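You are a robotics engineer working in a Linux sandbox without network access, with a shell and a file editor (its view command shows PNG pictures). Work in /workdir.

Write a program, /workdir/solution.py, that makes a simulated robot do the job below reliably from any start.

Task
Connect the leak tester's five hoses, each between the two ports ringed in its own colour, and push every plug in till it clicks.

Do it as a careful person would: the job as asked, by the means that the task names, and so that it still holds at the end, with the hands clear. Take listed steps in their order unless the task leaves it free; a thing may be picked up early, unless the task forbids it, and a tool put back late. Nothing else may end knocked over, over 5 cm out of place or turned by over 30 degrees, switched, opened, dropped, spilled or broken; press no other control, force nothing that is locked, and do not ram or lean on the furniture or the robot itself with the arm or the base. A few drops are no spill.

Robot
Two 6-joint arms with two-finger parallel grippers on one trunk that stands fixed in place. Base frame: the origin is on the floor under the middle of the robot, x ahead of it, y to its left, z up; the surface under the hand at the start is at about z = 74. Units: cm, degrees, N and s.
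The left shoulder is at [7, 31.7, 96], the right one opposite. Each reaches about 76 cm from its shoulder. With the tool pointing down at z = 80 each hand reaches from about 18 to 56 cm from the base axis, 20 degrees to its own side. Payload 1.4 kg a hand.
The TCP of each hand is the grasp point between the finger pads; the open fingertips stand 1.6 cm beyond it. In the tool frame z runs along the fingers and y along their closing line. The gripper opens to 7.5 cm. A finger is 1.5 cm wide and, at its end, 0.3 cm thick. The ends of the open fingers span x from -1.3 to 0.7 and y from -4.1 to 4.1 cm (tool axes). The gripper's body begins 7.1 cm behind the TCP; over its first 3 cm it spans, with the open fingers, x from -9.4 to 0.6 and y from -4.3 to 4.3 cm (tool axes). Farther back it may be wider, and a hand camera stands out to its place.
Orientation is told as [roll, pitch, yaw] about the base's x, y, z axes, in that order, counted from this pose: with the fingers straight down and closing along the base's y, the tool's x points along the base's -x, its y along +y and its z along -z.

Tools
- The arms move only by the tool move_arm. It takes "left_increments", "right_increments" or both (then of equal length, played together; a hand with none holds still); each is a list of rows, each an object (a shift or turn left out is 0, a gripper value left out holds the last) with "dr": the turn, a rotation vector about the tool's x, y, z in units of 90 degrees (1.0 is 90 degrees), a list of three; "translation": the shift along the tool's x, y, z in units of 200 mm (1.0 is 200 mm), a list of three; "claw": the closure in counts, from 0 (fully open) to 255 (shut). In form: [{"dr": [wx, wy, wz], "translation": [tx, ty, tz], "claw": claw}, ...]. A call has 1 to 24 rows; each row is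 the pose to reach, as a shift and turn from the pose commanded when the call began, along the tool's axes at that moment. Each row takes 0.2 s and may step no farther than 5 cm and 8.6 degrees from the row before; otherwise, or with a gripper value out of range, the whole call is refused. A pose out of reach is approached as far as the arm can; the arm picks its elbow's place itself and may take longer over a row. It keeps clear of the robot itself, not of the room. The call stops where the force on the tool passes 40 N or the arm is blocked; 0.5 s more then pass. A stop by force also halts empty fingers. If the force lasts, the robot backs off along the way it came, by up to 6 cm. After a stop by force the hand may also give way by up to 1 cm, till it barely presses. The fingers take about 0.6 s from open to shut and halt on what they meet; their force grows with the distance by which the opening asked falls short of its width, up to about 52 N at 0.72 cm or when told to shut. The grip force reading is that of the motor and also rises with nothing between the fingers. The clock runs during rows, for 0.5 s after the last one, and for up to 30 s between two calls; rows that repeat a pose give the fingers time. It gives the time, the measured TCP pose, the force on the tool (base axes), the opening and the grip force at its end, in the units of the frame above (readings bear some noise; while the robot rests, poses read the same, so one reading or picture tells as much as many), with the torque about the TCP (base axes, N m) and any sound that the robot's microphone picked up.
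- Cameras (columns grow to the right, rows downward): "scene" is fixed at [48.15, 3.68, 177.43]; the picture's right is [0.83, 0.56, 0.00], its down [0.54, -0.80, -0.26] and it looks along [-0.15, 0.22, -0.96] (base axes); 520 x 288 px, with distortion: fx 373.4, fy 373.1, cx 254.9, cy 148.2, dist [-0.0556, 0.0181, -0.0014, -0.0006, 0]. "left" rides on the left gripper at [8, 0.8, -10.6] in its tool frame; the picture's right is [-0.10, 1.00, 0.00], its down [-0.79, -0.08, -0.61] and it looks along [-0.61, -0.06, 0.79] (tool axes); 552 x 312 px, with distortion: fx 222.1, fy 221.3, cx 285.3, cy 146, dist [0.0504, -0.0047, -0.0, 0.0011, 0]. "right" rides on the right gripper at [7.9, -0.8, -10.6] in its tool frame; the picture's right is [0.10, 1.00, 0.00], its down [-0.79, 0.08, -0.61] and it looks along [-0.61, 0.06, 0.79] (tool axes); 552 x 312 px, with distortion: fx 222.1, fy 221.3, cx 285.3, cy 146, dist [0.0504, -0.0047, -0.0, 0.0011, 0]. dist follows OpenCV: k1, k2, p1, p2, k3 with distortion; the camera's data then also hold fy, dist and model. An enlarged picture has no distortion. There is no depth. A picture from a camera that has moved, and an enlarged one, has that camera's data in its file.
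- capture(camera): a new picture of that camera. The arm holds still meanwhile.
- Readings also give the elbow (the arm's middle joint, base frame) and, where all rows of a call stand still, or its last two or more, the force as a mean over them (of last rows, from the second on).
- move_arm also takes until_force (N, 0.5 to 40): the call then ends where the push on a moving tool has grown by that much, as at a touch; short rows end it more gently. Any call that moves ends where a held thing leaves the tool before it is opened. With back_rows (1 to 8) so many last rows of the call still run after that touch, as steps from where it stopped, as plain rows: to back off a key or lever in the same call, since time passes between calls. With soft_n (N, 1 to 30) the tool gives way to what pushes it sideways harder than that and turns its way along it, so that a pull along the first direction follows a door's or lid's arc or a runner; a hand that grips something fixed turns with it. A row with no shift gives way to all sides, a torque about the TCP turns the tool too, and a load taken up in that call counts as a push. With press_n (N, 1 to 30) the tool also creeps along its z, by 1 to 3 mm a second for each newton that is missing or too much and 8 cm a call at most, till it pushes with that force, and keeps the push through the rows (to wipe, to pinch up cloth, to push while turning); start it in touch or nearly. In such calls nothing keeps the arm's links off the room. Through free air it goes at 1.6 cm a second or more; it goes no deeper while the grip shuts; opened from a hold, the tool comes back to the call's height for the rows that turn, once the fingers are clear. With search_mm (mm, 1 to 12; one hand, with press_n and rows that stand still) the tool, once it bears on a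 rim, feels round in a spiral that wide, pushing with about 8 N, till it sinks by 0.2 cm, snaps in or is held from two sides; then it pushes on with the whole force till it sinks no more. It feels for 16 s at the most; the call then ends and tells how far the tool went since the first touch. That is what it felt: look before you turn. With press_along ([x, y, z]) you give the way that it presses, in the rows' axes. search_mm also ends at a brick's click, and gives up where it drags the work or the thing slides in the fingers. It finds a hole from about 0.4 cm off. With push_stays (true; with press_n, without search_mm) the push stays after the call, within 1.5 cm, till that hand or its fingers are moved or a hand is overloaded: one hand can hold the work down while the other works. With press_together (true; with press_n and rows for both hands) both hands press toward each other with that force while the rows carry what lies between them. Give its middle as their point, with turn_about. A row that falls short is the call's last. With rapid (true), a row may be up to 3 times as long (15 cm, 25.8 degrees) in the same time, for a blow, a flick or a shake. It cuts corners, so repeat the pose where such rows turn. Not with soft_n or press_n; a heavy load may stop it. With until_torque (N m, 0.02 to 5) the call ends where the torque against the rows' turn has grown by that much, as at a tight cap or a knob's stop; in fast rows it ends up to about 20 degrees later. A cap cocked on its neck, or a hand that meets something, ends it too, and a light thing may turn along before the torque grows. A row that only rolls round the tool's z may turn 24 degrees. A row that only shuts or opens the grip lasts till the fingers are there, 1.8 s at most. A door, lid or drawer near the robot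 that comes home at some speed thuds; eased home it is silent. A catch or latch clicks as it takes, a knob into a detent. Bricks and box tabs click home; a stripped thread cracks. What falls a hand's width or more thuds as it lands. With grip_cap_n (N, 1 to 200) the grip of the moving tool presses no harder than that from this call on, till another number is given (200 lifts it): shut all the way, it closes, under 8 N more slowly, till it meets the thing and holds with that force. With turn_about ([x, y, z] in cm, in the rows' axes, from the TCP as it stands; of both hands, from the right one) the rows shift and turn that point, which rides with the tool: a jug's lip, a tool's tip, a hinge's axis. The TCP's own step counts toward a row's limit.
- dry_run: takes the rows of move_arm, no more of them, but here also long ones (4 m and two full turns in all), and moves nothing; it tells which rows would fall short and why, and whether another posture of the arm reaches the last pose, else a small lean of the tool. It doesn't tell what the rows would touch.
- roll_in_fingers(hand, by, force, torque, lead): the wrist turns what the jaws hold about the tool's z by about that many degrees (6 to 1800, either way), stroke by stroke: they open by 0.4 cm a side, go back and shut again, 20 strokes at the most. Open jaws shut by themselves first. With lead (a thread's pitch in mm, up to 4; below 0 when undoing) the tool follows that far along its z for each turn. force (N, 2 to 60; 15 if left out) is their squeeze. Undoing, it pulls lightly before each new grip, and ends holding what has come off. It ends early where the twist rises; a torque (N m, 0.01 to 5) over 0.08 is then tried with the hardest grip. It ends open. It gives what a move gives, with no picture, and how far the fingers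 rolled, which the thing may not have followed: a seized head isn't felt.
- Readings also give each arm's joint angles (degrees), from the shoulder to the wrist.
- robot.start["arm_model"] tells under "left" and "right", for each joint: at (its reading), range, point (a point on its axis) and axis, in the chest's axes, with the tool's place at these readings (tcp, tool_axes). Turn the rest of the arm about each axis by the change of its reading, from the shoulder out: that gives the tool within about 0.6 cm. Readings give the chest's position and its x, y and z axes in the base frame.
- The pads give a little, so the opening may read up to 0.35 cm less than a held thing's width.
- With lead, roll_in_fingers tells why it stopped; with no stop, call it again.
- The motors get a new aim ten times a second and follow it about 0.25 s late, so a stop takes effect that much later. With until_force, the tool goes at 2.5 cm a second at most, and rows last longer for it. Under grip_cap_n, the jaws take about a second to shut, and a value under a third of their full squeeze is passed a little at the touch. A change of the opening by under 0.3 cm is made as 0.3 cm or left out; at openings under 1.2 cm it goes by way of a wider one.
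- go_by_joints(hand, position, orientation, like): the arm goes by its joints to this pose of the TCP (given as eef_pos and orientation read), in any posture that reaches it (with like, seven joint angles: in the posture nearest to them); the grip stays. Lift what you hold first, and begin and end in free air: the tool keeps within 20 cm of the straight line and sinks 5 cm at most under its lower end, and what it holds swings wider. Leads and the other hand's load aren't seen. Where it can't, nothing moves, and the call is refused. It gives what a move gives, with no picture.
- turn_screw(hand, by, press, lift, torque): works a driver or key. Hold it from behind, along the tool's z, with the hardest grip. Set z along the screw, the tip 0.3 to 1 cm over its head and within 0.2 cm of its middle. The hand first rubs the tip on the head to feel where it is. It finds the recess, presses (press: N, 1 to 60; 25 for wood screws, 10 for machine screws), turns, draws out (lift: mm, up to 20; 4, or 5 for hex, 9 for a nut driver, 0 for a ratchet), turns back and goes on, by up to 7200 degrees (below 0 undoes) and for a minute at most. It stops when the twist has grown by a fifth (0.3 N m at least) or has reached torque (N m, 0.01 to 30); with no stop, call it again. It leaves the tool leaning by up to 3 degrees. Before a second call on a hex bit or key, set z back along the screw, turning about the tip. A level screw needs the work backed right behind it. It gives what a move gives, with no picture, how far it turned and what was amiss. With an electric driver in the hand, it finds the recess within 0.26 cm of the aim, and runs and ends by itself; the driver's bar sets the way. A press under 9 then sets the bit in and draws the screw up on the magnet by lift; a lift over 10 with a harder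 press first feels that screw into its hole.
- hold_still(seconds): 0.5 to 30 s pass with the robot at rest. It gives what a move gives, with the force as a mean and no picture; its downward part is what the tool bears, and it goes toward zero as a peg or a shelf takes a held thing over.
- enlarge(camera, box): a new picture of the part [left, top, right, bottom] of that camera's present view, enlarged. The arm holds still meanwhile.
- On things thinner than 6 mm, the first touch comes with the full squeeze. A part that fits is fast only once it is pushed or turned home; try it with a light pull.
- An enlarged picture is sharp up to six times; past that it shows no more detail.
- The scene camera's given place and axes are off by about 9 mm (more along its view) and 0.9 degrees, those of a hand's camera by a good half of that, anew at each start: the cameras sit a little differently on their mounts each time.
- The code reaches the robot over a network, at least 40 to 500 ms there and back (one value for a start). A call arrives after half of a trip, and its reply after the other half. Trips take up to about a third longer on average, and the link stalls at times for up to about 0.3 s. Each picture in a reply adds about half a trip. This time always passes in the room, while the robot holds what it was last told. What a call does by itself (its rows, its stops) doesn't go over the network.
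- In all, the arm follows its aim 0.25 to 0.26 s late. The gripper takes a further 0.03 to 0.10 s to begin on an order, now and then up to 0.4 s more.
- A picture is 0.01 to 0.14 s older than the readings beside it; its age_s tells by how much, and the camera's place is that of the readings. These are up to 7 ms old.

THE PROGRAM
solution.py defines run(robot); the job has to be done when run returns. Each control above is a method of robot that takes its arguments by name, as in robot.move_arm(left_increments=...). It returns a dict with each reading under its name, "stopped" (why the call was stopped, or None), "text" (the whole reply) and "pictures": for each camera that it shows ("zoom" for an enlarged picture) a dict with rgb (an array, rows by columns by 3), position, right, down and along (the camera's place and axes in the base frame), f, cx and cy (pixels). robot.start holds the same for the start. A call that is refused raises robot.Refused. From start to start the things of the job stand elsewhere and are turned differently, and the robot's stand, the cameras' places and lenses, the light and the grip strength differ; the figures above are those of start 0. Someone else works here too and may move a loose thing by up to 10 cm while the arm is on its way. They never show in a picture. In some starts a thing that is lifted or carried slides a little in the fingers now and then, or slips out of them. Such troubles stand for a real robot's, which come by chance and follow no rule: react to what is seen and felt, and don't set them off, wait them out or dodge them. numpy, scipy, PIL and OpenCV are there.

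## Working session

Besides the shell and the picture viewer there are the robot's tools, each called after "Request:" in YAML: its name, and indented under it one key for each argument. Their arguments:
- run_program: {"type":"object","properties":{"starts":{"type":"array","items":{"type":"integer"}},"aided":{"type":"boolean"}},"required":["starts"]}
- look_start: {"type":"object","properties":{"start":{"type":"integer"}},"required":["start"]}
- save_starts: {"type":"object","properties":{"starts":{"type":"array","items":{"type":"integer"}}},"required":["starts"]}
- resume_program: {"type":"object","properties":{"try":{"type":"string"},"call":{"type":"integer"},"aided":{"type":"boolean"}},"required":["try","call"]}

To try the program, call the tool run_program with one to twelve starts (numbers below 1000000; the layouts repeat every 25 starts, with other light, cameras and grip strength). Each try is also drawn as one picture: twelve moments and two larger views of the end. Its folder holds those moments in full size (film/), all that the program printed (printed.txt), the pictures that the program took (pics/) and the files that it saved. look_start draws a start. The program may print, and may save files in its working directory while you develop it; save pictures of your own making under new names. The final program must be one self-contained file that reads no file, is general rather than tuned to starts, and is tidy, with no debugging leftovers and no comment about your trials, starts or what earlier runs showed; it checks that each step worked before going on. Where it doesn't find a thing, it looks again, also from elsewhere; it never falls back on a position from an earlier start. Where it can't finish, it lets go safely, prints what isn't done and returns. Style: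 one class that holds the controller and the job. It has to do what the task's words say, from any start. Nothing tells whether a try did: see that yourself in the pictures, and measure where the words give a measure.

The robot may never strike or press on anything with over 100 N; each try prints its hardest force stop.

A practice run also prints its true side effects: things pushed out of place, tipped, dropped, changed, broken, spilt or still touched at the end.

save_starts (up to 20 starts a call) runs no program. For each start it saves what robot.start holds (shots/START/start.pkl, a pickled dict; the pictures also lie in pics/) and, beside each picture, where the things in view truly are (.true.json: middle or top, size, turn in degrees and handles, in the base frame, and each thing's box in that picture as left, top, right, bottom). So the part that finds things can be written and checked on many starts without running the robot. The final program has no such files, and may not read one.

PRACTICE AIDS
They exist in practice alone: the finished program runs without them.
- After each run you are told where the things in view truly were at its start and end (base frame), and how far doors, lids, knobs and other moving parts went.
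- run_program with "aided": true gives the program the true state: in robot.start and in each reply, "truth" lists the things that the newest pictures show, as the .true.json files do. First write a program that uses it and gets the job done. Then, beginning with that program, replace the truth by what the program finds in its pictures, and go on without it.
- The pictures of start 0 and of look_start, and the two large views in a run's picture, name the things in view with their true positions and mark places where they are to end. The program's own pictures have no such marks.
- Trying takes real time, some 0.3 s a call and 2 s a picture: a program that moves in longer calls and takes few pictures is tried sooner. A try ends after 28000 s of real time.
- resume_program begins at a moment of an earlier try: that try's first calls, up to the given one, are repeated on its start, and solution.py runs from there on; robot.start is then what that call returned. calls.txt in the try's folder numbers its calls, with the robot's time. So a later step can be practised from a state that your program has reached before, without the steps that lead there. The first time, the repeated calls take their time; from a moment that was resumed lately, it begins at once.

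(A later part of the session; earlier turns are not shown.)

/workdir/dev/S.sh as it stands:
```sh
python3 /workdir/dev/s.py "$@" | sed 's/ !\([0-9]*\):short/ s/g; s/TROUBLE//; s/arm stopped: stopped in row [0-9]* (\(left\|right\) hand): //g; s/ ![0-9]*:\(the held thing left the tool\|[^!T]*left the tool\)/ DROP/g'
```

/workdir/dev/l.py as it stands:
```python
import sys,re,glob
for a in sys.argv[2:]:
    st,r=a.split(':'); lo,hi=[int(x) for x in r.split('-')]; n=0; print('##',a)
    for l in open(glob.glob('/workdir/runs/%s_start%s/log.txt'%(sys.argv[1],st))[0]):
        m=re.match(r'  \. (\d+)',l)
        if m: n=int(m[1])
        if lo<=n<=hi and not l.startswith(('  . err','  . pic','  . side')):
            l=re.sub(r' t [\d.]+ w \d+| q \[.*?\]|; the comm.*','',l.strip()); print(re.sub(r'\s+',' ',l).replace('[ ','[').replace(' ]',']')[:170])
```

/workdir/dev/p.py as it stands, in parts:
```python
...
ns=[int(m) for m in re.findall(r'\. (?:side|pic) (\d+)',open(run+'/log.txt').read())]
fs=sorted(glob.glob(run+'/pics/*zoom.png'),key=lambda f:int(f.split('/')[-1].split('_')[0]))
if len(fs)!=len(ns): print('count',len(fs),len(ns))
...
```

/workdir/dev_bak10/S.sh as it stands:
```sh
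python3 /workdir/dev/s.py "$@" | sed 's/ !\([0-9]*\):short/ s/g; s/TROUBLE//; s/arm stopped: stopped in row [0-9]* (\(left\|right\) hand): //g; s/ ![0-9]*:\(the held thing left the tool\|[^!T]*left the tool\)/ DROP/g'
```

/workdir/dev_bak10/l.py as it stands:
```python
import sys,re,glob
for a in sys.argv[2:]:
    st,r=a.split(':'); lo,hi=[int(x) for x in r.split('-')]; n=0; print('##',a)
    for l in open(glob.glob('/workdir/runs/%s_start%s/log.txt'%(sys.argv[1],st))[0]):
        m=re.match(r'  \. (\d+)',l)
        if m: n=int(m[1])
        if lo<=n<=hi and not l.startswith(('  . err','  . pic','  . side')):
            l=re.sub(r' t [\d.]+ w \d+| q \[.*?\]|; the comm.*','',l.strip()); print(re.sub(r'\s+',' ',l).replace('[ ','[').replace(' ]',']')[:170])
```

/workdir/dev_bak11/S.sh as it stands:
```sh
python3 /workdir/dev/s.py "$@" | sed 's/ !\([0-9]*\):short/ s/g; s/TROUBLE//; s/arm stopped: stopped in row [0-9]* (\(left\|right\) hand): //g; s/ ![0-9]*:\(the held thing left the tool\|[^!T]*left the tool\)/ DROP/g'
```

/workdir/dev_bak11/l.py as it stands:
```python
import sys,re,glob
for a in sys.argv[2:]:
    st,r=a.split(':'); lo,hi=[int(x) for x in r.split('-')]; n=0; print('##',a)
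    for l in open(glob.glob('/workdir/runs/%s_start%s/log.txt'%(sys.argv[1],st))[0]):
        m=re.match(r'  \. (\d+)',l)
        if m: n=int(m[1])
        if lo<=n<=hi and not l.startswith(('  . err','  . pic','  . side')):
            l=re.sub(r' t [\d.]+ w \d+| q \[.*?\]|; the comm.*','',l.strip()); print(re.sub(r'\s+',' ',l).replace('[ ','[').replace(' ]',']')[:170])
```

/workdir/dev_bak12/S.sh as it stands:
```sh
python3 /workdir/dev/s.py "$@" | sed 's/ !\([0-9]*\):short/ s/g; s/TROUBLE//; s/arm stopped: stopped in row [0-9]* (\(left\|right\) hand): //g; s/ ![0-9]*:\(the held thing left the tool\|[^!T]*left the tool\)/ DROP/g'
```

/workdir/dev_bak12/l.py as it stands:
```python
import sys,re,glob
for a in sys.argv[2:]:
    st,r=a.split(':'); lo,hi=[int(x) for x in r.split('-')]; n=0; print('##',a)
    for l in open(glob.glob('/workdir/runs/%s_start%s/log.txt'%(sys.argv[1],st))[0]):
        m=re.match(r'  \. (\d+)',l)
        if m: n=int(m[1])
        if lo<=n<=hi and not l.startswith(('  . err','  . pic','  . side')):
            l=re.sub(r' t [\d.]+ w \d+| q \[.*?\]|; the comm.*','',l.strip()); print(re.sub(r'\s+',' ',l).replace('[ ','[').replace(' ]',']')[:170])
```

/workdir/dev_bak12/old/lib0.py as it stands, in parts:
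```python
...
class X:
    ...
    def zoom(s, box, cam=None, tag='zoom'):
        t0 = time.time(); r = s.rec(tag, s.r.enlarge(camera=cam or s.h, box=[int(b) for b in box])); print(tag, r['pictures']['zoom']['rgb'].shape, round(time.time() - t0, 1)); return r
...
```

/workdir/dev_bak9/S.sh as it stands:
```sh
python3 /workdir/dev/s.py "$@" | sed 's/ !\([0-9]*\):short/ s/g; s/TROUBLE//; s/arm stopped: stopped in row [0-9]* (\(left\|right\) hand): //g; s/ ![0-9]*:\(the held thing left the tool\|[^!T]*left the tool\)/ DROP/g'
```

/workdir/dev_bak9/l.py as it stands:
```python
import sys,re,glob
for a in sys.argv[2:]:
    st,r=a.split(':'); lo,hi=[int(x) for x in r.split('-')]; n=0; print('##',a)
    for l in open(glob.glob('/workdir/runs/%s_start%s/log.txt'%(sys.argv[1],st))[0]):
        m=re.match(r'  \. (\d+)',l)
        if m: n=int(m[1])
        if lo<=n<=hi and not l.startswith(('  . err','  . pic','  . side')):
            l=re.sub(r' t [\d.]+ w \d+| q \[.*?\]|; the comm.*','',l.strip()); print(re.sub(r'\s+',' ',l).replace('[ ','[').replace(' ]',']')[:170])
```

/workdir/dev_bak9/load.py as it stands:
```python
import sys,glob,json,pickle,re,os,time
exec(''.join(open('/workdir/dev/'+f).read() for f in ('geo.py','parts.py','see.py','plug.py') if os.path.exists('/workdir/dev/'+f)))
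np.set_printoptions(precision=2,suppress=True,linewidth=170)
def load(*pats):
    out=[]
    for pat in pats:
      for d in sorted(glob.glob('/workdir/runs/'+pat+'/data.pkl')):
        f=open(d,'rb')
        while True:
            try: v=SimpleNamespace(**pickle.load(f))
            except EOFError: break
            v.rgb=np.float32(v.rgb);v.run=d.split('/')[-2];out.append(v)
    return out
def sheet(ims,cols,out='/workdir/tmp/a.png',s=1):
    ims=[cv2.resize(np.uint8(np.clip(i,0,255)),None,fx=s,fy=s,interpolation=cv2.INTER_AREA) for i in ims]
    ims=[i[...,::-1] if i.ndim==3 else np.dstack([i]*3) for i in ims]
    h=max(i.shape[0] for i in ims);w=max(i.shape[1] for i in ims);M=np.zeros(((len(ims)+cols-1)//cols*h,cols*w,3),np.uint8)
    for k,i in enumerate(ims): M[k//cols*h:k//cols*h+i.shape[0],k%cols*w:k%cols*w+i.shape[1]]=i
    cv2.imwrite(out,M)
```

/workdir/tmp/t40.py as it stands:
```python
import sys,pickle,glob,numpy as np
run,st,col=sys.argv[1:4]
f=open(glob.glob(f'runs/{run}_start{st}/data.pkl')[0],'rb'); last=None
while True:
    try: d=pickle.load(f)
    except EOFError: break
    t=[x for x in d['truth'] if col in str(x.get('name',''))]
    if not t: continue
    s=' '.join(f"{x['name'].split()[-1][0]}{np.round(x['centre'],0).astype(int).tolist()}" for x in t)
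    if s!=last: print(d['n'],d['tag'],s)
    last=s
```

View /workdir/runs/040_start136/film.png

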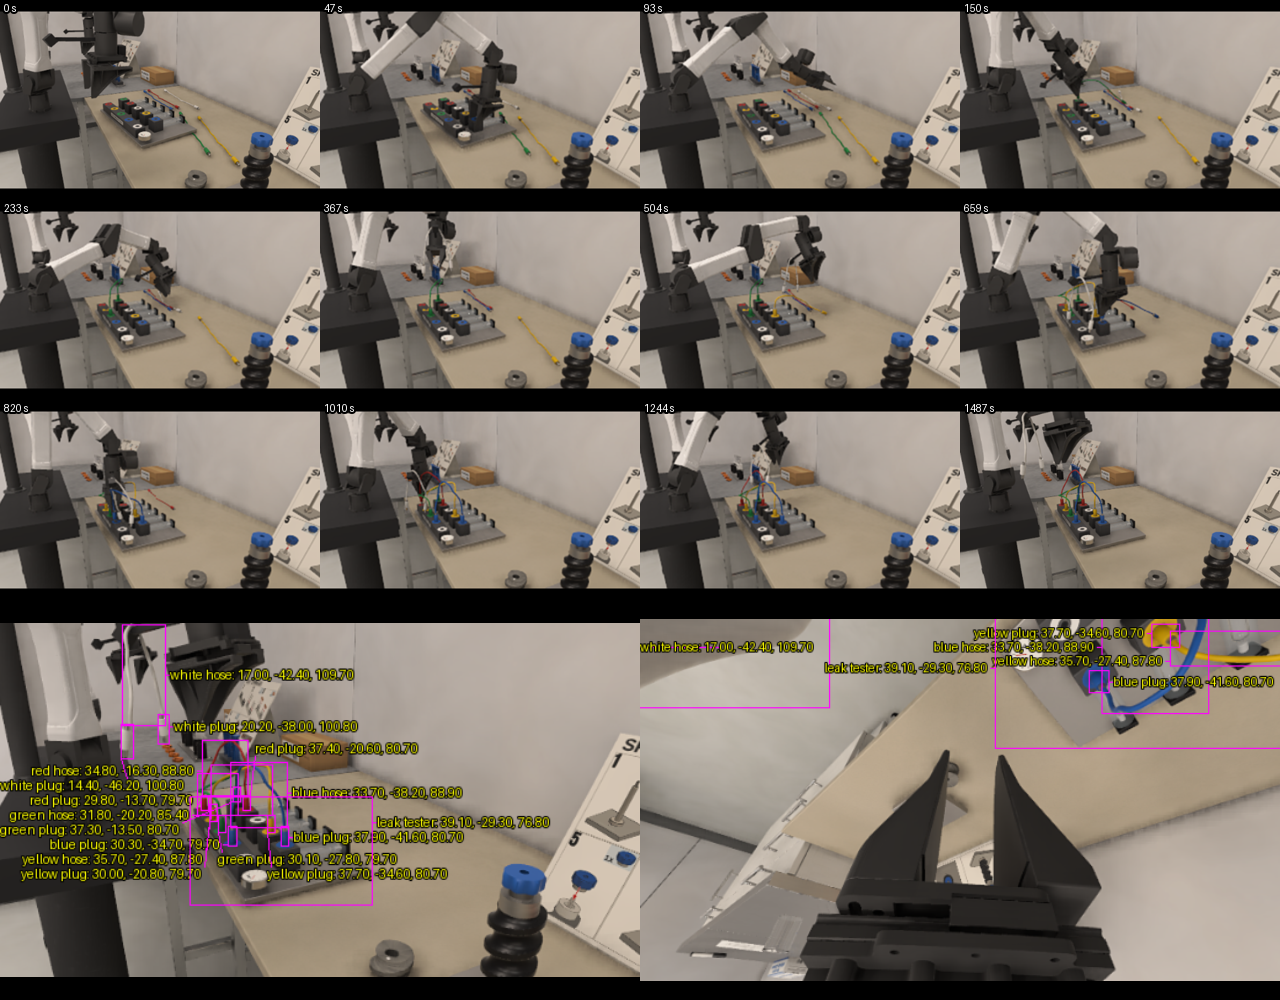

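```bash
cd /workdir; python3 dev/l.py 040 136:226-290 | cut -c1-130| sed 's/right joints allow.*//' | grep -v spotted; python3 tmp/t40.py 040 136 white | head -40
```

```text
## 136:226-290
. 227 pad [28.59 10.76 11.25] lag [1.9 0.7 0.5] F [-2.8, -2.6, -2.1] op 2.66 
. 230 pad [25.99 -9.7 17.72] lag [0.1 0. -0.6] F [-1.5, -0.4, -0.5] op 2.66 
. 231 pad [26.23 -9.78 11.24] lag [0.1 0.1 0.3] F [-3.5, 1.6, -1.0] op 2.66 
measured white [32.34 2.83 -2.82] [0.8 -0.09 -0.59]
. 233 pad [30.8 3.39 0.64] lag [-0.2 -0.3 0.5] F [-4.4, -0.4, 0.9] op 3.17 
hover 1.39 [-0.3 0.15 0.] cost 5.29801471545179 lift 0
. 235 pad [32.29 2.92 -1.22] lag [0.1 0.3 0.7] F [-0.6, -0.4, 0.2] op 3.17 
. 236 pad [31.63 2.87 -2.19] lag [-0.1 0.1 0.1] F [3.7, -0.3, -1.3] op 3.17 
. 237 pad [32.16 3.06 -1.38] lag [0. 0. 0.2] F [-1.6, 0.2, -0.1] op 3.17 
. 238 pad [32.84 2.76 -2.56] lag [0.1 0.3 0.5] F [-4.4, -0.5, 0.2] op 3.17 
. 239 pad [32.27 2.75 -3.43] lag [0.1 0.3 0.2] F [3.2, 0.9, -0.5] op 3.17 
. 240 pad [32.62 2.71 -2.87] lag [-0.4 0.1 -0.9] F [0.8, 0.7, 0.1] op 3.17 
grasp at [-0.16 -0.05 -0.01] dz 0.0626591181297016 shift [0. 0. 0.]
. 242 pad [32.62 2.75 -2.87] lag [-0.4 0.1 -0.9] F [1.6, 0.0, 0.6] op 1.26 
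. 244 pad [32.63 2.75 -2.86] lag [-0.4 0.1 -0.9] F [0.6, -0.3, 0.0] op 1.26 
picked 1.26 [-1.7 0. 2.94] -32
. 245 pad [33.13 2.75 5.38] lag [0.3 0.2 0.3] F [-1.9, -0.3, -0.8] op 1.26 
. 246 pad [14.96 -10.01 -0.54] lag [0.4 -0. 0.4] F [-1.3, -0.2, 0.4] op 1.26 
. 248 pad [14.84 -10.04 -0.62] lag [0.3 -0.1 0.3] F [1.0, 0.4, 0.3] op 1.33 
. 249 pad [14.8 -12.16 0.03] lag [-0.3 1.4 0.1] F [-1.5, 2.0, -0.3] op 1.37 
pivot -1 38 -6 1.4 short 0.38 dz -0.03
. 251 pad [14.84 -12.01 -0.29] lag [-0.2 1.2 -0.8] F [0.9, 2.5, -1.2] op 1.37 
pivot -1 38 -25 1.4 short 0.52 dz -0.35
. 252 pad [14.83 -12.11 -0.27] lag [-0.2 1.8 -0.9] F [1.4, 3.3, 0.1] op 1.37 
pivot -1 38 -25 2.1 short 0.43 dz -0.33
. 253 pad [14.8 -12.17 -0.21] lag [-0.3 2.2 -1.] F [-1.1, 2.6, 0.8] op 1.37 
pivot -1 38 -25 2.8 short 0.37 dz -0.27
. 255 pad [14.81 -12.17 -0.21] lag [-0.3 2.2 -1.] F [0.3, 4.2, -0.5] op 1.26 
. 256 pad [13.84 -12.07 6.72] lag [-1.3 -0.3 -1.7] F [-1.2, 0.5, -4.9] op 1.26 
held white score 0.79 share 0.7 tip [0.44 -0.08 4.06] lean [5.11 0.28]
. 258 pad [0.25 -14.33 7.56] lag [0.2 0. 0.3] F [0.3, -0.3, 0.0] op 1.26 
held white score 0.72 share 0.67 tip [0.48 -0.1 3.99] lean [4.98 0.43]
ring [0.64 -0.16 -0.06] h 125
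TROUBLE a plug has been pulled out
. 262 pad [0.28 -14.41 13.39] lag [-0.1 0.1 -0.4] F [-0.3, 0.6, -0.7] op 1.26 
. 263 pad [32.11 -0.16 -0.42] lag [0.2 -0.1 0.7] F [0.0, 0.8, 0.4] op 1.26 
. 264 pad [32.01 -0.11 -0.6] lag [0.1 -0. 0.6] F [-0.9, -0.2, 0.1] op 2.66 
. 265 pad [31.92 -0.33 4.85] lag [-0.3 -0.1 -1.3] F [-0.9, 0.0, -1.1] op 2.66 
== mark 266 [(0, 2), (1, 2), (1, 4)]
. 267 pad [4.51 0.59 17.44] lag [0.1 -0.1 -0.2] F [1.3, -0.9, 0.2] op 2.66 
seats [((1, 2), 0.94)]
. 269 pad [0.54 8.79 19.2] lag [0.2 0.1 -0.2] F [1.2, 0.7, 0.6] op 2.66 
seats []
. 271 pad [3.75 -4.31 16.93] lag [0.1 0.1 0.3] F [-0.3, 1.3, -0.5] op 2.66 
seats []
. 273 pad [5.69 -3.33 16.67] lag [-0. 0. -0.1] F [1.5, -0.2, -0.6] op 2.66 
seats []
. 275 pad [4.2 3.87 17.02] lag [-0. 0. 0.2] F [-0.8, 0.5, 0.2] op 2.66 
seats []
. 277 pad [30.27 2.56 18.49] lag [-0.4 0.1 0.1] F [-3.7, -0.1, -2.4] op 2.66 
. 278 pad [30.96 2.33 7.28] lag [-0. 0. 0.4] F [-4.6, -1.6, -0.4] op 2.66 
. 280 pad [29.6 -3.34 6.52] lag [-0.2 0.2 -0.2] F [0.4, -0.4, 0.0] op 2.66 
. 281 pad [30.07 -3.42 6.68] lag [-0.1 0.2 -0.1] F [-1.2, 1.8, -0.8] op 2.66 
measured white [20.97 3.88 -2.34] [-0.26 0.54 -0.8]
. 283 pad [21.08 4.98 1.34] lag [-0.2 -0.2 -0.1] F [-0.8, -0.1, -0.2] op 2.66 
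. 284 pad [21.39 5.05 1.03] lag [0.2 -0.1 0.4] F [0.3, 0.2, -0.4] op 2.66 
hover 0.7 [-1.2 1.05 0.] cost 5.0 lift 0
TROUBLE the white plug has moved
. 287 pad [21.4 5.01 1.13] lag [0. -0. 0.1] F [0.6, 0.2, -0.1] op 2.66 
. 288 pad [21.22 4.67 6.67] lag [-0.2 -0.1 -0.8] F [-0.5, -0.3, -1.1] op 2.66 
== mark 289 [(0, 2), (1, 4)]
. 290 pad [4.58 0.75 17.52] lag [0.1 0.1 -0.2] F [1.0, 0.6, 0.1] op 2.66 
33 tester h[72, -10, 74] p[72, 7, 75] p[72, -26, 75]
77 survey h[67, -10, 74] p[67, 6, 75] p[68, -26, 75]
111 held h[63, -10, 74] p[67, 6, 75] p[62, -26, 75]
199 held h[69, -27, 92] p[70, -26, 77] p[61, -28, 99]
209 held h[64, -28, 86] p[75, -30, 76] p[52, -28, 84]
212 held h[47, -26, 87] p[58, -26, 76] p[37, -28, 87]
229 close h[48, -26, 83] p[62, -25, 76] p[38, -28, 81]
257 held h[42, -31, 91] p[43, -40, 85] p[38, -28, 81]
259 held h[25, -38, 94] p[30, -42, 86] p[20, -36, 85]
268 tester h[29, -28, 106] p[27, -23, 96] p[30, -33, 97]
270 tester h[23, -12, 104] p[23, -6, 95] p[22, -17, 96]
272 tester h[29, -39, 103] p[26, -35, 94] p[32, -43, 95]
274 tester h[34, -29, 105] p[38, -27, 96] p[29, -31, 97]
276 tester h[34, -26, 106] p[29, -26, 96] p[39, -27, 98]
279 close h[59, -14, 91] p[64, -13, 81] p[53, -13, 82]
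282 close h[56, -44, 88] p[50, -40, 80] p[62, -46, 80]
285 hover h[51, -12, 86] p[56, -9, 76] p[46, -16, 78]
291 tester h[30, -28, 106] p[28, -23, 96] p[31, -33, 97]
293 survey h[37, -29, 103] p[36, -24, 94] p[38, -34, 95]
295 close h[52, -27, 86] p[54, -21, 76] p[48, -31, 78]
297 close h[52, -44, 88] p[48, -43, 79] p[56, -48, 80]
300 hover h[56, -46, 84] p[48, -51, 76] p[65, -41, 76]
319 close h[50, -28, 86] p[51, -22, 78] p[47, -32, 77]
321 close h[46, -50, 86] p[51, -46, 77] p[43, -53, 76]
323 hover h[57, -39, 88] p[53, -41, 79] p[62, -38, 81]
331 held h[47, -36, 100] p[43, -32, 92] p[46, -42, 92]
341 held h[50, -35, 93] p[51, -30, 85] p[50, -40, 84]
344 held h[32, -35, 95] p[29, -30, 87] p[32, -40, 86]
371 close h[54, -12, 92] p[59, -10, 82] p[49, -14, 84]
374 close h[56, -54, 96] p[52, -57, 87] p[61, -51, 88]
376 hover h[51, -31, 85] p[47, -25, 78] p[53, -36, 76]
396 held h[46, -36, 90] p[41, -36, 82] p[51, -37, 81]
406 held h[46, -34, 90] p[40, -33, 82] p[50, -37, 81]
408 held h[28, -27, 95] p[23, -27, 84] p[36, -27, 88]
424 tester h[31, -28, 106] p[33, -23, 96] p[28, -32, 97]
426 survey h[39, -29, 103] p[40, -24, 94] p[38, -34, 95]
428 close h[45, -13, 86] p[45, -7, 76] p[45, -18, 78]
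430 close h[48, -34, 86] p[52, -29, 78] p[44, -33, 78]
434 hover h[56, -23, 87] p[51, -22, 78] p[61, -24, 79]
447 tester h[32, -28, 105] p[28, -22, 97] p[33, -32, 96]Exception ignored on flushing sys.stdout:
BrokenPipeError: [Errno 32] Broken pipe
```

```bash
cd /workdir; sh dev/S.sh '040_start145'; sh dev/S.sh '040_start146' 100;  sh dev/S.sh '040_start139'; grep -l "heard: pop" runs/03[5-9]*/log.txt runs/040*/log.txt
```

```text
#### 040_start145 follow(-2.2,-0.6,5.5) follow(-1.7,0.5,-4.5) wall 0.54 85.4 0 strays [(68, 'white')] roll [47.95 19.96 -4.2 ] 70.7 2 strays [(66, 'white')] roll [48.95 -5.5 -4.2 ] 67.7 5 strays [(64, 'white')] roll [45.43 -4.45 -4.2 ] 64.1 5 strays []
93(0) B[28,2 h-91 d0] φ69 C C φ16 φ16 OK21
139(1) B[33,-11 h8 d23] F F φ8 φ8 x g0.3 OK26
188(2) Y[31,-8 h92 d0] hov1.5(-0.6,-0.1) c3 φ67 C C φ30 φ30 OK21
236(3) Y[30,-6 h39 d26] F F0.5 F φ-0 φ1 x g0.4 x OK26
295(4) G[28,-10 h100 d0] c3 φ70 C C φ25 φ26 OK21
339(5) G[30,14 h2 d39] c5 F F0.6 F φ12 φ13 OK26
383(6) W[32,-8 h-102 d0] hov1.5(-0.8,0.1) c4 at(-0.0,-0.1,0.5) φ70~ C C φ14 φ15 OK21
434(7) W[32,1 h-12 d28] F F φ2 !462:heard: pop φ25? T462:a has been pulled out
470(7) seats [((1, 2), 0.91)] seats [] seats [] seats [] seats [] W[29,0 h-24 d0] laid out [ 28.72 -13.7 -1.42]
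499(6) W[29,-14 h-116 d0] c3 φ69 C C φ13 φ15 OK21
546(7) W[22,4 h-66 d34] T550:white is out of reach
555(7) W[20,7 h-53 d46] hov0.7(-1.1,-1.2) T569:white has moved
574(7) W[21,4 h-28 d0] T577:white is out of reach
582(7) anew white (1, 2) unplug 8 [ 0.07 -0.02 0.3 ] {'snap'} !594:heard: pop unplug 14 [1.47 0.18 2.1 ] {'pop'} φ11 OK21
615(7) W[23,5 h-63 d35] F F0.5 F φ7 φ7~ OK21
659(8) R[23,6 h-117 d0] pinch red [24.22 9.17 -4.2 ] 0 aside 0.08 [-0.08 0. -0.32] shift [6.46 0.03 0. ] pinched 0.44 dragged [-0.24 0.14 0.09]
685(8) R[30,5 h-31 d20] hov0.5(-0.8,-0.0) T694:red has moved
701(8) follow(-2.9,-0.9,0.0) R[32,7 h-111 d-1] c7 φ73 back(0.0,-0.1,1.8) C0.9 C0.7 C0.6 C C-2.2 φ-4? φ10? noring φ-4 noring x g1.5 φ20? noring F F φ10? φ8? noring F F φ10~ φ-16? noring T790:red ring is not where it was laid out [ 28.63 -14.21 -1.36]
800(8) follow(2.9,0.7,-0.3) R[25,-14 h-91 d-20] rg0.2
822(8) R[26,-15 h-90 d0] φ65 C C φ32 approach 30 5 3 1.0 φ35 s x reset refused it found no way there; nothing moved s OK21
870(9) R[32,3 h-1 d24] F F φ-5 φ18? OK21
909(10) seats [] seats [] seats [] seats [] seats [] END 10 1344.5
#### 040_start146 OK21
110(1) G[30,14 h3 d40] c5 T125:green was missed
130(1) G[32,8 h-56 d-5] hov0.6(-0.6,1.1) T139:green has moved
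144(1) G[32,8 h-9 d33] c4 F F0.5 F φ7 approach 30 5 0 0.2 φ7 x g0.4 x OK21
207(2) B[38,-0 h-52 d0] hov1.5(-0.6,0.5) φ66 C C φ14 φ14 OK21
253(3) B[32,-11 h0 d35] F F0.5 F φ10 approach 30 0 3 1.2 φ11 OK21
301(4) W[32,-2 h-89 d0] φ68~ C C φ21 φ20 OK21
346(5) W[32,5 h24 d16] hov0.9(0.9,0.3) F-0.8 F φ-12? F F φ-15? F0.6 F F φ-22? T389:white does not stand up in fingers
395(5) W[28,0 h-27 d23] F F0.5 F φ26 approach 30 -45 0 1.2 φ26 OK21
448(6) R[26,-2 h-94 d0] φ63 C C φ18 φ18 OK21
492(7) R[32,4 h-11 d22] F F φ5 φ4 OK21
533(8) Y[26,-32 h-109 d1] φ63 C C φ13 φ13 x OK21
591(9) Y[32,-8 h-3 d25] F F0.8 F φ2 φ0 x g-0.4 OK21
642(10) seats [] seats [] seats [] END 10 885.5
#### 040_start139 follow(-2.5,0.4,-7.0) follow(-1.9,-0.3,4.9) wall 0.52 88.0 0 strays [(67, 'white')] roll [46.23 -2.86 -4.2 ] 68.6 4 strays [(65, 'white')] roll [43.53 -3. -4.2 ] 65.9 5 strays [(63, 'white')] pinch white [41.53 -3.12 -4.2 ] 30 aside 0.0 [-0.1 0.14 0.19] shift [-7. -0.11 0. ] DROP T92:he strays [(63, 'white')] pinch white [41.14 -0.1 -4.2 ] 30 aside 0.07 [-0.04 0.01 0.23] shift [-7. -0.11 0. ] pinched 0.45 dragged [0.22 0.03 0.56] strays []
119(0) G[29,-12 h94 d0] c5 φ75 C0.4 C C φ25~ φ25 OK21
166(1) G[32,12 h-8 d32] c6 F F0.5 F φ9 φ9 OK21
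207(2) B[32,-4 h-84 d0] c6 φ76~ C C φ15 φ15 x OK21
260(3) B[32,-15 h-5 d30] c4 F F φ4 φ6 x OK21
306(4) Y[31,-19 h91 d1] c6 φ68 C C φ23 φ22? OK21
350(5) Y[29,-10 h0 d51] c6 F F φ10 φ10 OK21
393(6) R[29,-13 h-97 d0] c3 φ68 C C φ22 φ22 OK21
437(7) R[32,12 h8 d22] c4 F0.7 F0.7 F0.7 F0.6 F φ16 φ16 x g0.3 OK21
489(8) W[34,-6 h-74 d0] hov1.5(-0.6,0.3) c5 φ74? C C φ13 φ13 OK21
533(9) W[32,1 h-14 d32] c5 T546:white was missed
551(9) W[33,1 h6 d24] c4 F0.6 F F φ12 φ11~ OK21
593(10) seats [] seats [] seats [] seats [] END 10 934.3
runs/037_start50/log.txt
runs/037_start61/log.txt
runs/037_start64/log.txt
runs/037_start68/log.txt
runs/038_start86/log.txt
runs/040_start136/log.txt
runs/040_start145/log.txt
```

```bash
cd /workdir; cat dev/geo.py | sed -n 1,140p
```

```text
"""Connects the five hoses of a leak tester, each between the two ports of its colour.

Lengths are in cm, angles in degrees, forces in N. A hand's attitude is told by
its heading (the way that its camera side faces), its tilt (fingers towards the
heading) and its roll (fingers to the side).
"""
import re
from itertools import combinations, product
from math import acos, asin, atan2, cos, degrees, radians, sin
from types import SimpleNamespace

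import cv2
import numpy as np
from scipy import ndimage
from scipy.optimize import least_squares
from scipy.spatial.distance import cdist
from scipy.spatial.transform import Rotation

UP = np.array([0., 0., 1.])
TOOL_DOWN = np.diag([-1., 1., -1.])


# ---------------------------------------------------------------- geometry

def norm(v):
    return float(np.sqrt(np.dot(v, v)))


def unit(v):
    return np.asarray(v, float) / max(norm(v), 1e-9)


def cross(a, b):
    return np.array([a[1] * b[2] - a[2] * b[1], a[2] * b[0] - a[0] * b[2], a[0] * b[1] - a[1] * b[0]])


def wrap(angle):
    return (angle + 180) % 360 - 180


def turn(axis, angle):
    """Rotation about a unit axis."""
    x, y, z = axis
    skew = np.array([[0, -z, y], [z, 0, -x], [-y, x, 0]])
    return np.eye(3) + sin(radians(angle)) * skew + (1 - cos(radians(angle))) * skew @ skew


def from_vector(v):
    return turn(unit(v), norm(v))


def to_vector(rotation):
    return Rotation.from_matrix(rotation).as_rotvec(degrees=True)


def orthonormal(columns):
    u, _, v = np.linalg.svd(np.array(columns, float).T)
    return u @ v


def swing(axis, a, b):
    """Signed angle about an axis from a to b."""
    return degrees(atan2(axis @ cross(a, b), a @ b - (a @ axis) * (b @ axis)))


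def level(heading):
    return np.array([cos(radians(heading)), sin(radians(heading)), 0.])


def bearing(v):
    return degrees(atan2(v[1], v[0]))


def attitude(heading, tilt=0., roll=0.):
    """Tool axes; the roll is about the level line of the heading."""
    ahead = level(heading)
    upright = np.stack([ahead, cross(-UP, ahead), -UP], 1)
    return turn(ahead, roll) @ upright @ turn((0, 1, 0), tilt)


# -------------------------------------------------------------- kinematics

def make_arm(model, chest):
    """Geometry of one arm at the joint readings of its model."""
    joints = [j for j, axis in enumerate(model['axis']) if any(axis)]
    at, limits, points, axes = (np.array(model[key], float)[joints] for key in ('at', 'range', 'point', 'axis'))
    axes /= np.linalg.norm(axes, axis=1)[:, None]
    points += chest
    upper, fore = points[2] - points[1], points[3] - points[2]
    bend = swing(axes[1], upper, fore)
    limits[2, 0] = at[2] - bend + 10
    return SimpleNamespace(at=at, limits=limits, points=points, axes=axes, upper=upper, fore=fore, bend=bend,
                           wrist=points[5] + axes[5] * ((points[4] - points[5]) @ axes[5]),
                           tcp=np.array(model['tcp']) + chest, tool=orthonormal(model['tool_axes']))


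def forward(arm, q):
    """TCP, tool axes, joint axes and points on them at the joint angles q."""
    rotation, shift, axes, points = np.eye(3), np.zeros(3), [], []
    for axis, point, angle in zip(arm.axes, arm.points, q - arm.at):
        axes.append(rotation @ axis)
        points.append(rotation @ point + shift)
        rotation = rotation @ turn(axis, angle)
        shift = points[-1] - rotation @ point
    return rotation @ arm.tcp + shift, rotation @ arm.tool, np.array(axes), np.array(points)


def inverse(arm, p, R):
    """Joint angles for a pose; out of reach, the elbow comes out straight."""
    axes, points, pitch_axis = arm.axes, arm.points, arm.axes[1]
    whole = R @ arm.tool.T
    wrist = p + whole @ (arm.wrist - arm.tcp)
    pan = swing(axes[0], arm.wrist - points[0], wrist - points[0])
    undo = turn(axes[0], -pan)
    wrist, whole = points[0] + undo @ (wrist - points[0]), undo @ whole
    last = whole @ axes[5]
    side = degrees(asin(np.clip(last @ pitch_axis, -1, 1)) - asin(axes[5] @ pitch_axis))
    side *= np.sign(pitch_axis @ cross(axes[4], axes[5]))
    pitch = swing(pitch_axis, turn(axes[4], side) @ axes[5], last)
    lead = turn(pitch_axis, pitch)
    spin = swing(axes[5], arm.tool[:, 0], (lead @ turn(axes[4], side)).T @ whole @ arm.tool[:, 0])
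    span = wrist - lead @ (arm.wrist - points[3]) - points[1]
    a, b = norm(arm.upper), norm(arm.fore)
    elbow = degrees(acos(np.clip((span @ span - a * a - b * b) / (2 * a * b), -1, 1))) - arm.bend
    shoulder = swing(pitch_axis, arm.upper + turn(pitch_axis, elbow) @ arm.fore, span)
    return wrap(arm.at + [pan, shoulder, elbow, pitch - shoulder - elbow, side, spin])


def within_limits(arm, q):
    """The nearest joint angles that the arm allows; at full stretch the tool keeps its attitude."""
    lowest, highest = (arm.limits + [.5, -.5]).T
    return np.clip(q + max(lowest[2] - q[2], 0) * np.array([0, -.5, 1, -.5, 0, 0]), lowest, highest)


def joint_margin(arm, q):
    return float(np.minimum(q - arm.limits[:, 0], arm.limits[:, 1] - q).min())
```

```bash
cd /workdir; python3 dev/l.py 040 145:445-466 | cut -c1-130| sed 's/right joints allow.*//' | grep -v spotted; python3 tmp/t40.py 040 145 white | awk '$1>425 && $1<480'; for s in 037_start50 037_start61 037_start64 037_start68 038_start86; do sh dev/S.sh $s | grep -B1 -m1 "pop" | cut -c1-200; done; cat tmp/t32.py
```

```text
## 145:445-466
. 445 pad [32.5 0.61 -3.12] lag [0.2 0.2 0.4] F [-1.2, 0.6, 1.4] op 1.22 
. 447 pad [32.5 0.61 -3.12] lag [0.2 0.2 0.4] F [-1.1, 0.2, 1.1] op 1.22 
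picked 1.22 [-2.31 0. 2.46] -51
. 448 pad [32.83 0.58 4.67] lag [0.1 0.1 -0.4] F [4.0, 1.2, -0.4] op 1.22 
. 449 pad [14.91 -9.96 -0.39] lag [0.3 -0.2 0.4] F [0.3, 0.9, 0.0] op 1.22 
. 451 pad [14.65 -9.86 -0.64] lag [0. -0.1 0.1] F [-0.8, 0.8, 0.5] op 1.31 
. 452 pad [15.23 -12.42 0.38] lag [0.1 1.2 0.6] F [0.8, 2.6, 1.2] op 1.34 
pivot -1 38 13 1.4 short 0.15 dz 0.22
. 454 pad [14.87 -12.32 -0.09] lag [-0.2 0.9 -0.6] F [0.2, 0.7, -1.3] op 1.34 
pivot -1 38 -25 1.4 short 0.24 dz -0.23
. 456 pad [14.85 -12.33 -0.07] lag [-0.2 0.9 -0.6] F [1.1, 1.0, -0.9] op 1.26 
. 457 pad [13.83 -11.87 6.66] lag [-1.4 -0.3 -1.7] F [-1.5, -0.9, -5.1] op 1.26 
. drift [-0.14 -0.01 -0.09] [-0.31 -0.15 0.05]
held white score 0.81 share 0.7 tip [0.43 -0.01 4.04] lean [1.98 -0.2]
. 462 pad [0.01 -14.53 7.45] lag [-0.2 -0.2 0.3] F [0.0, 0.1, -0.1] op 1.26 
held white score 0.69 share 0.42 tip [1.54 0.03 4.7] lean [24.8 -0.78]
ring [0.4 -0.35 -0.03] h 125
TROUBLE a plug has been pulled out
. 466 pad [0.38 -14.67 13.31] lag [0.3 -0.1 -0.4] F [0.5, 0.7, -1.3] op 1.24 
436 close h[45, -26, 83] p[59, -26, 76] p[34, -26, 81]
460 held h[39, -30, 91] p[40, -38, 85] p[34, -26, 81]
463 held h[22, -38, 94] p[26, -40, 86] p[18, -36, 86]
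472 tester h[42, -26, 77] p[55, -26, 75] p[36, -36, 80]
716(9) R[17,19 h140 d9] T725:red is out of reach
730(9) anew red (1, 3) back(0.6,0.1,0.1) unplug 8 [ 0.19 -0.14 0.36] {'snap'} !742:heard: pop unplug 14 [1.69 0.79 2.58] {'pop'} !743:the tool changed by as much as was asked hooked [0.7, 0.8, -1.1] l
219(1) G[23,12 h171 d13] T225:green is out of reach
230(1) anew green (1, 4) unplug 8 [0.01 0.11 0.22] {'snap'} !239:heard: pop unplug 14 [1.68 0.96 3.79] {'pop'} laid out [26.1 -8.22 -0.72]
405(7) R[30,7 h0 d38] c7 T420:red was missed
425(7) R[33,6 h-5 d22] c5 F-1.8 F-1.7 φ-20? !456:heard: pop φ-18? φ-19? φ-18? F1.4 F1.4 F1.4 F1.3 F0.7 DROP T475:he
184(4) W[34,0 h-96 d-6] c6 rg-0.4 φ68~ C C φ26 φ26 OK21
233(5) W[32,8 h26 d24] c7 F0.6 F0.5 F0.4 F F φ-18~ F1.0 F0.8 F0.5 F F φ13 !268:heard: pop φ14 !282:heard: thud OK26
1225(7) B[22,-15 h21 d45] c8 back(-0.2,-0.5,1.3) at(-0.0,0.1,-3.2) T1242:something keeps hand off blue plug
1248(7) anew blue (1, 0) unplug 8 [0.07 0.12 0.33] set() !1260:heard: pop unplug 14 [ 0.69 -0.58 2.49] {'pop'} φ7 ring(0.6,-0.2,0.1) x g0.6 OK21
exec(open('/workdir/dev/load.py').read())
ims=[]
for a in sys.argv[3:]:
    s,tags,r=a.split(':'); lo,hi=map(int,r.split('-'))
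    for v in load(sys.argv[1]+'_start'+s):
        if v.tag in tags.split(',') and lo<=v.n<=hi:
            im=np.uint8(255*(v.rgb/255)**.8);cv2.putText(im,'%s %d %s'%(s,v.n,v.tag),(3,20),0,.8,(255,0,255),2,cv2.LINE_AA);ims.append(im)
sheet(ims[:20],4,s=float(sys.argv[2]))
```

```bash
cd /workdir; python3 tmp/t32.py 040 .6 145:hover,held:434-464 136:hover,held:226-260 145:hover,held:600-660; grep -c side runs/040_start145/log.txt runs/040_start136/log.txt;  grep -c "\. side" runs/0[34]*/log.txt | grep -v ":0"
```

```text
runs/040_start145/log.txt:112
runs/040_start136/log.txt:87
runs/030_start11/log.txt:14
runs/030_start14/log.txt:47
runs/030_start16/log.txt:83
runs/030_start2/log.txt:91
runs/030_start20/log.txt:42
runs/030_start24/log.txt:54
runs/030_start3/log.txt:69
runs/030_start9/log.txt:54
runs/031_start11/log.txt:48
runs/031_start14/log.txt:117
runs/031_start16/log.txt:178
runs/031_start2/log.txt:91
runs/031_start20/log.txt:161
runs/031_start24/log.txt:151
runs/031_start3/log.txt:138
runs/031_start9/log.txt:37
runs/032_start12/log.txt:71
runs/032_start15/log.txt:72
runs/032_start17/log.txt:92
runs/032_start18/log.txt:88
runs/032_start19/log.txt:75
runs/032_start21/log.txt:75
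runs/032_start23/log.txt:94
runs/032_start4/log.txt:73
runs/032_start5/log.txt:78
runs/032_start6/log.txt:81
runs/032_start7/log.txt:68
runs/034_start26/log.txt:72
runs/034_start30/log.txt:82
runs/034_start32/log.txt:91
runs/034_start35/log.txt:91
runs/034_start36/log.txt:64
runs/034_start42/log.txt:74
runs/034_start45/log.txt:106
runs/034_start46/log.txt:77
runs/035_start20/log.txt:4
runs/035_start21/log.txt:2
runs/035_start24/log.txt:8
runs/035_start35/log.txt:4
runs/035_start36/log.txt:4
runs/035_start45/log.txt:5
runs/035_start70/log.txt:7
runs/036_start25/log.txt:13
runs/037_start50/log.txt:142
runs/037_start52/log.txt:72
runs/037_start53/log.txt:70
runs/037_start59/log.txt:78
runs/037_start61/log.txt:195
runs/037_start63/log.txt:96
runs/037_start64/log.txt:89
runs/037_start66/log.txt:72
runs/037_start71/log.txt:73
runs/037_start95/log.txt:59
runs/038_start120/log.txt:71
runs/038_start83/log.txt:83
runs/038_start84/log.txt:80
runs/038_start85/log.txt:79
runs/038_start86/log.txt:131
runs/038_start89/log.txt:79
runs/038_start92/log.txt:74
runs/038_start93/log.txt:78
runs/040_start127/log.txt:58
runs/040_start128/log.txt:70
runs/040_start129/log.txt:78
runs/040_start131/log.txt:71
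runs/040_start132/log.txt:57
runs/040_start136/log.txt:87
runs/040_start137/log.txt:72
runs/040_start139/log.txt:77
runs/040_start140/log.txt:78
runs/040_start144/log.txt:79
runs/040_start145/log.txt:111
runs/040_start146/log.txt:84
```

View /workdir/tmp/a.png

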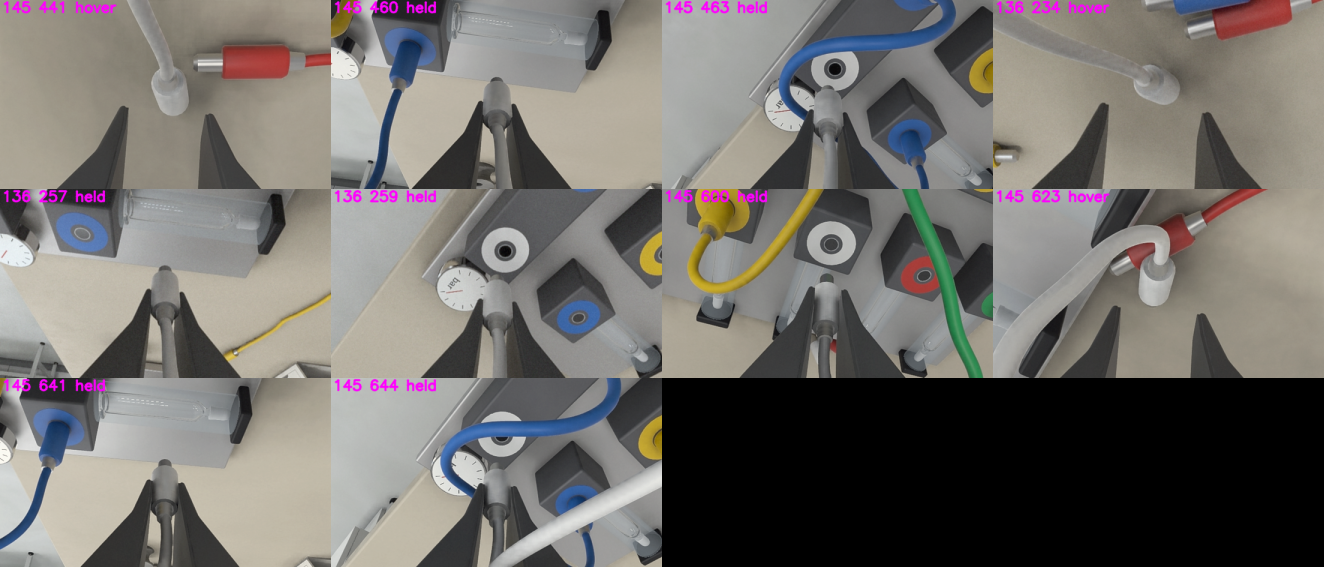

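```bash
cd /workdir; ls runs/040_start145/pics | awk -F_ '$1>=440 && $1<=466' | head -40; python3 - <<'EOF'
import cv2,glob,numpy as np
def sheet(ims,cols):
    h,w=ims[0].shape[:2]; ims=[cv2.resize(i,(w,h)) for i in ims]
    while len(ims)%cols: ims.append(np.zeros_like(ims[0]))
    return np.vstack([np.hstack(ims[i:i+cols]) for i in range(0,len(ims),cols)])
ims=[]
for st,ns in ((145,(446,450,453,455,464)),(136,(243,247,250,254,260))):
    for n in ns:
        g=glob.glob(f'/workdir/runs/040_start{st}/pics/*{n}_*.png')
        if g:
            im=cv2.imread(g[0]); cv2.putText(im,f'{st} {n}',(3,20),0,.7,(255,0,255),2); ims.append(im)
print(len(ims))
cv2.imwrite('/workdir/tmp/a.png',sheet(ims,3))
EOF
```

```text
445_zoom.json
445_zoom.png
448_zoom.json
448_zoom.png
449_zoom.json
449_zoom.png
451_zoom.json
451_zoom.png
454_zoom.json
454_zoom.png
457_zoom.json
457_zoom.png
459_zoom.json
459_zoom.png
462_zoom.json
462_zoom.png
466_zoom.json
466_zoom.png
2
```

View /workdir/tmp/a.png

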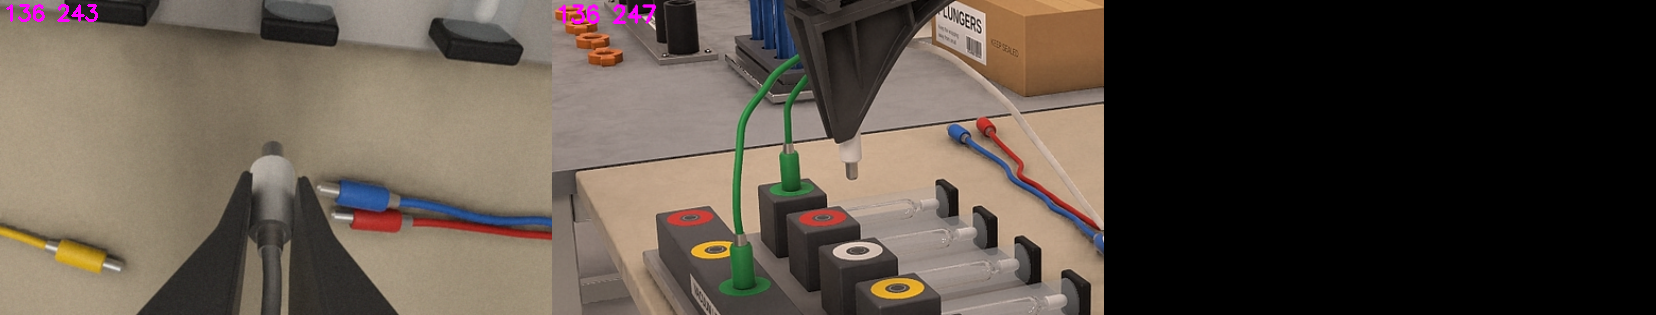

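```bash
cd /workdir; cat > tmp/t43.py <<'EOF'
import cv2,glob,numpy as np,sys,re
def sheet(ims,cols):
    h,w=ims[0].shape[:2]; ims=[cv2.resize(i,(w,h)) for i in ims]
    while len(ims)%cols: ims.append(np.zeros_like(ims[0]))
    return np.vstack([np.hstack(ims[i:i+cols]) for i in range(0,len(ims),cols)])
ims=[]
run,sc,cols=sys.argv[1],float(sys.argv[2]),int(sys.argv[3])
for a in sys.argv[4:]:
    st,r=a.split(':'); lo,hi=map(int,r.split('-'))
    d=f'/workdir/runs/{run}_start{st}'
    files=sorted(glob.glob(d+'/pics/*zoom.png'),key=lambda f:int(f.split('/')[-1].split('_')[0]))
    ev=[l.split() for l in open(d+'/log.txt') if re.match(r'  \. (pic|side)',l)]
    for e,f in zip(ev,files[len(files)-len(ev):]):
        if e[1]=='side' and lo<=int(e[2])<=hi:
            im=cv2.imread(f); im=cv2.resize(im,None,fx=sc,fy=sc,interpolation=cv2.INTER_AREA); cv2.putText(im,f'{st} {e[2]}',(3,20),0,.6,(255,0,255),2); ims.append(im)
print(len(ims),len(ev),len(files))
cv2.imwrite('/workdir/tmp/a.png',sheet(ims,cols))
EOF
python3 tmp/t43.py 040 .8 3 145:440-466 136:238-262
```

```text
12 318 318
```

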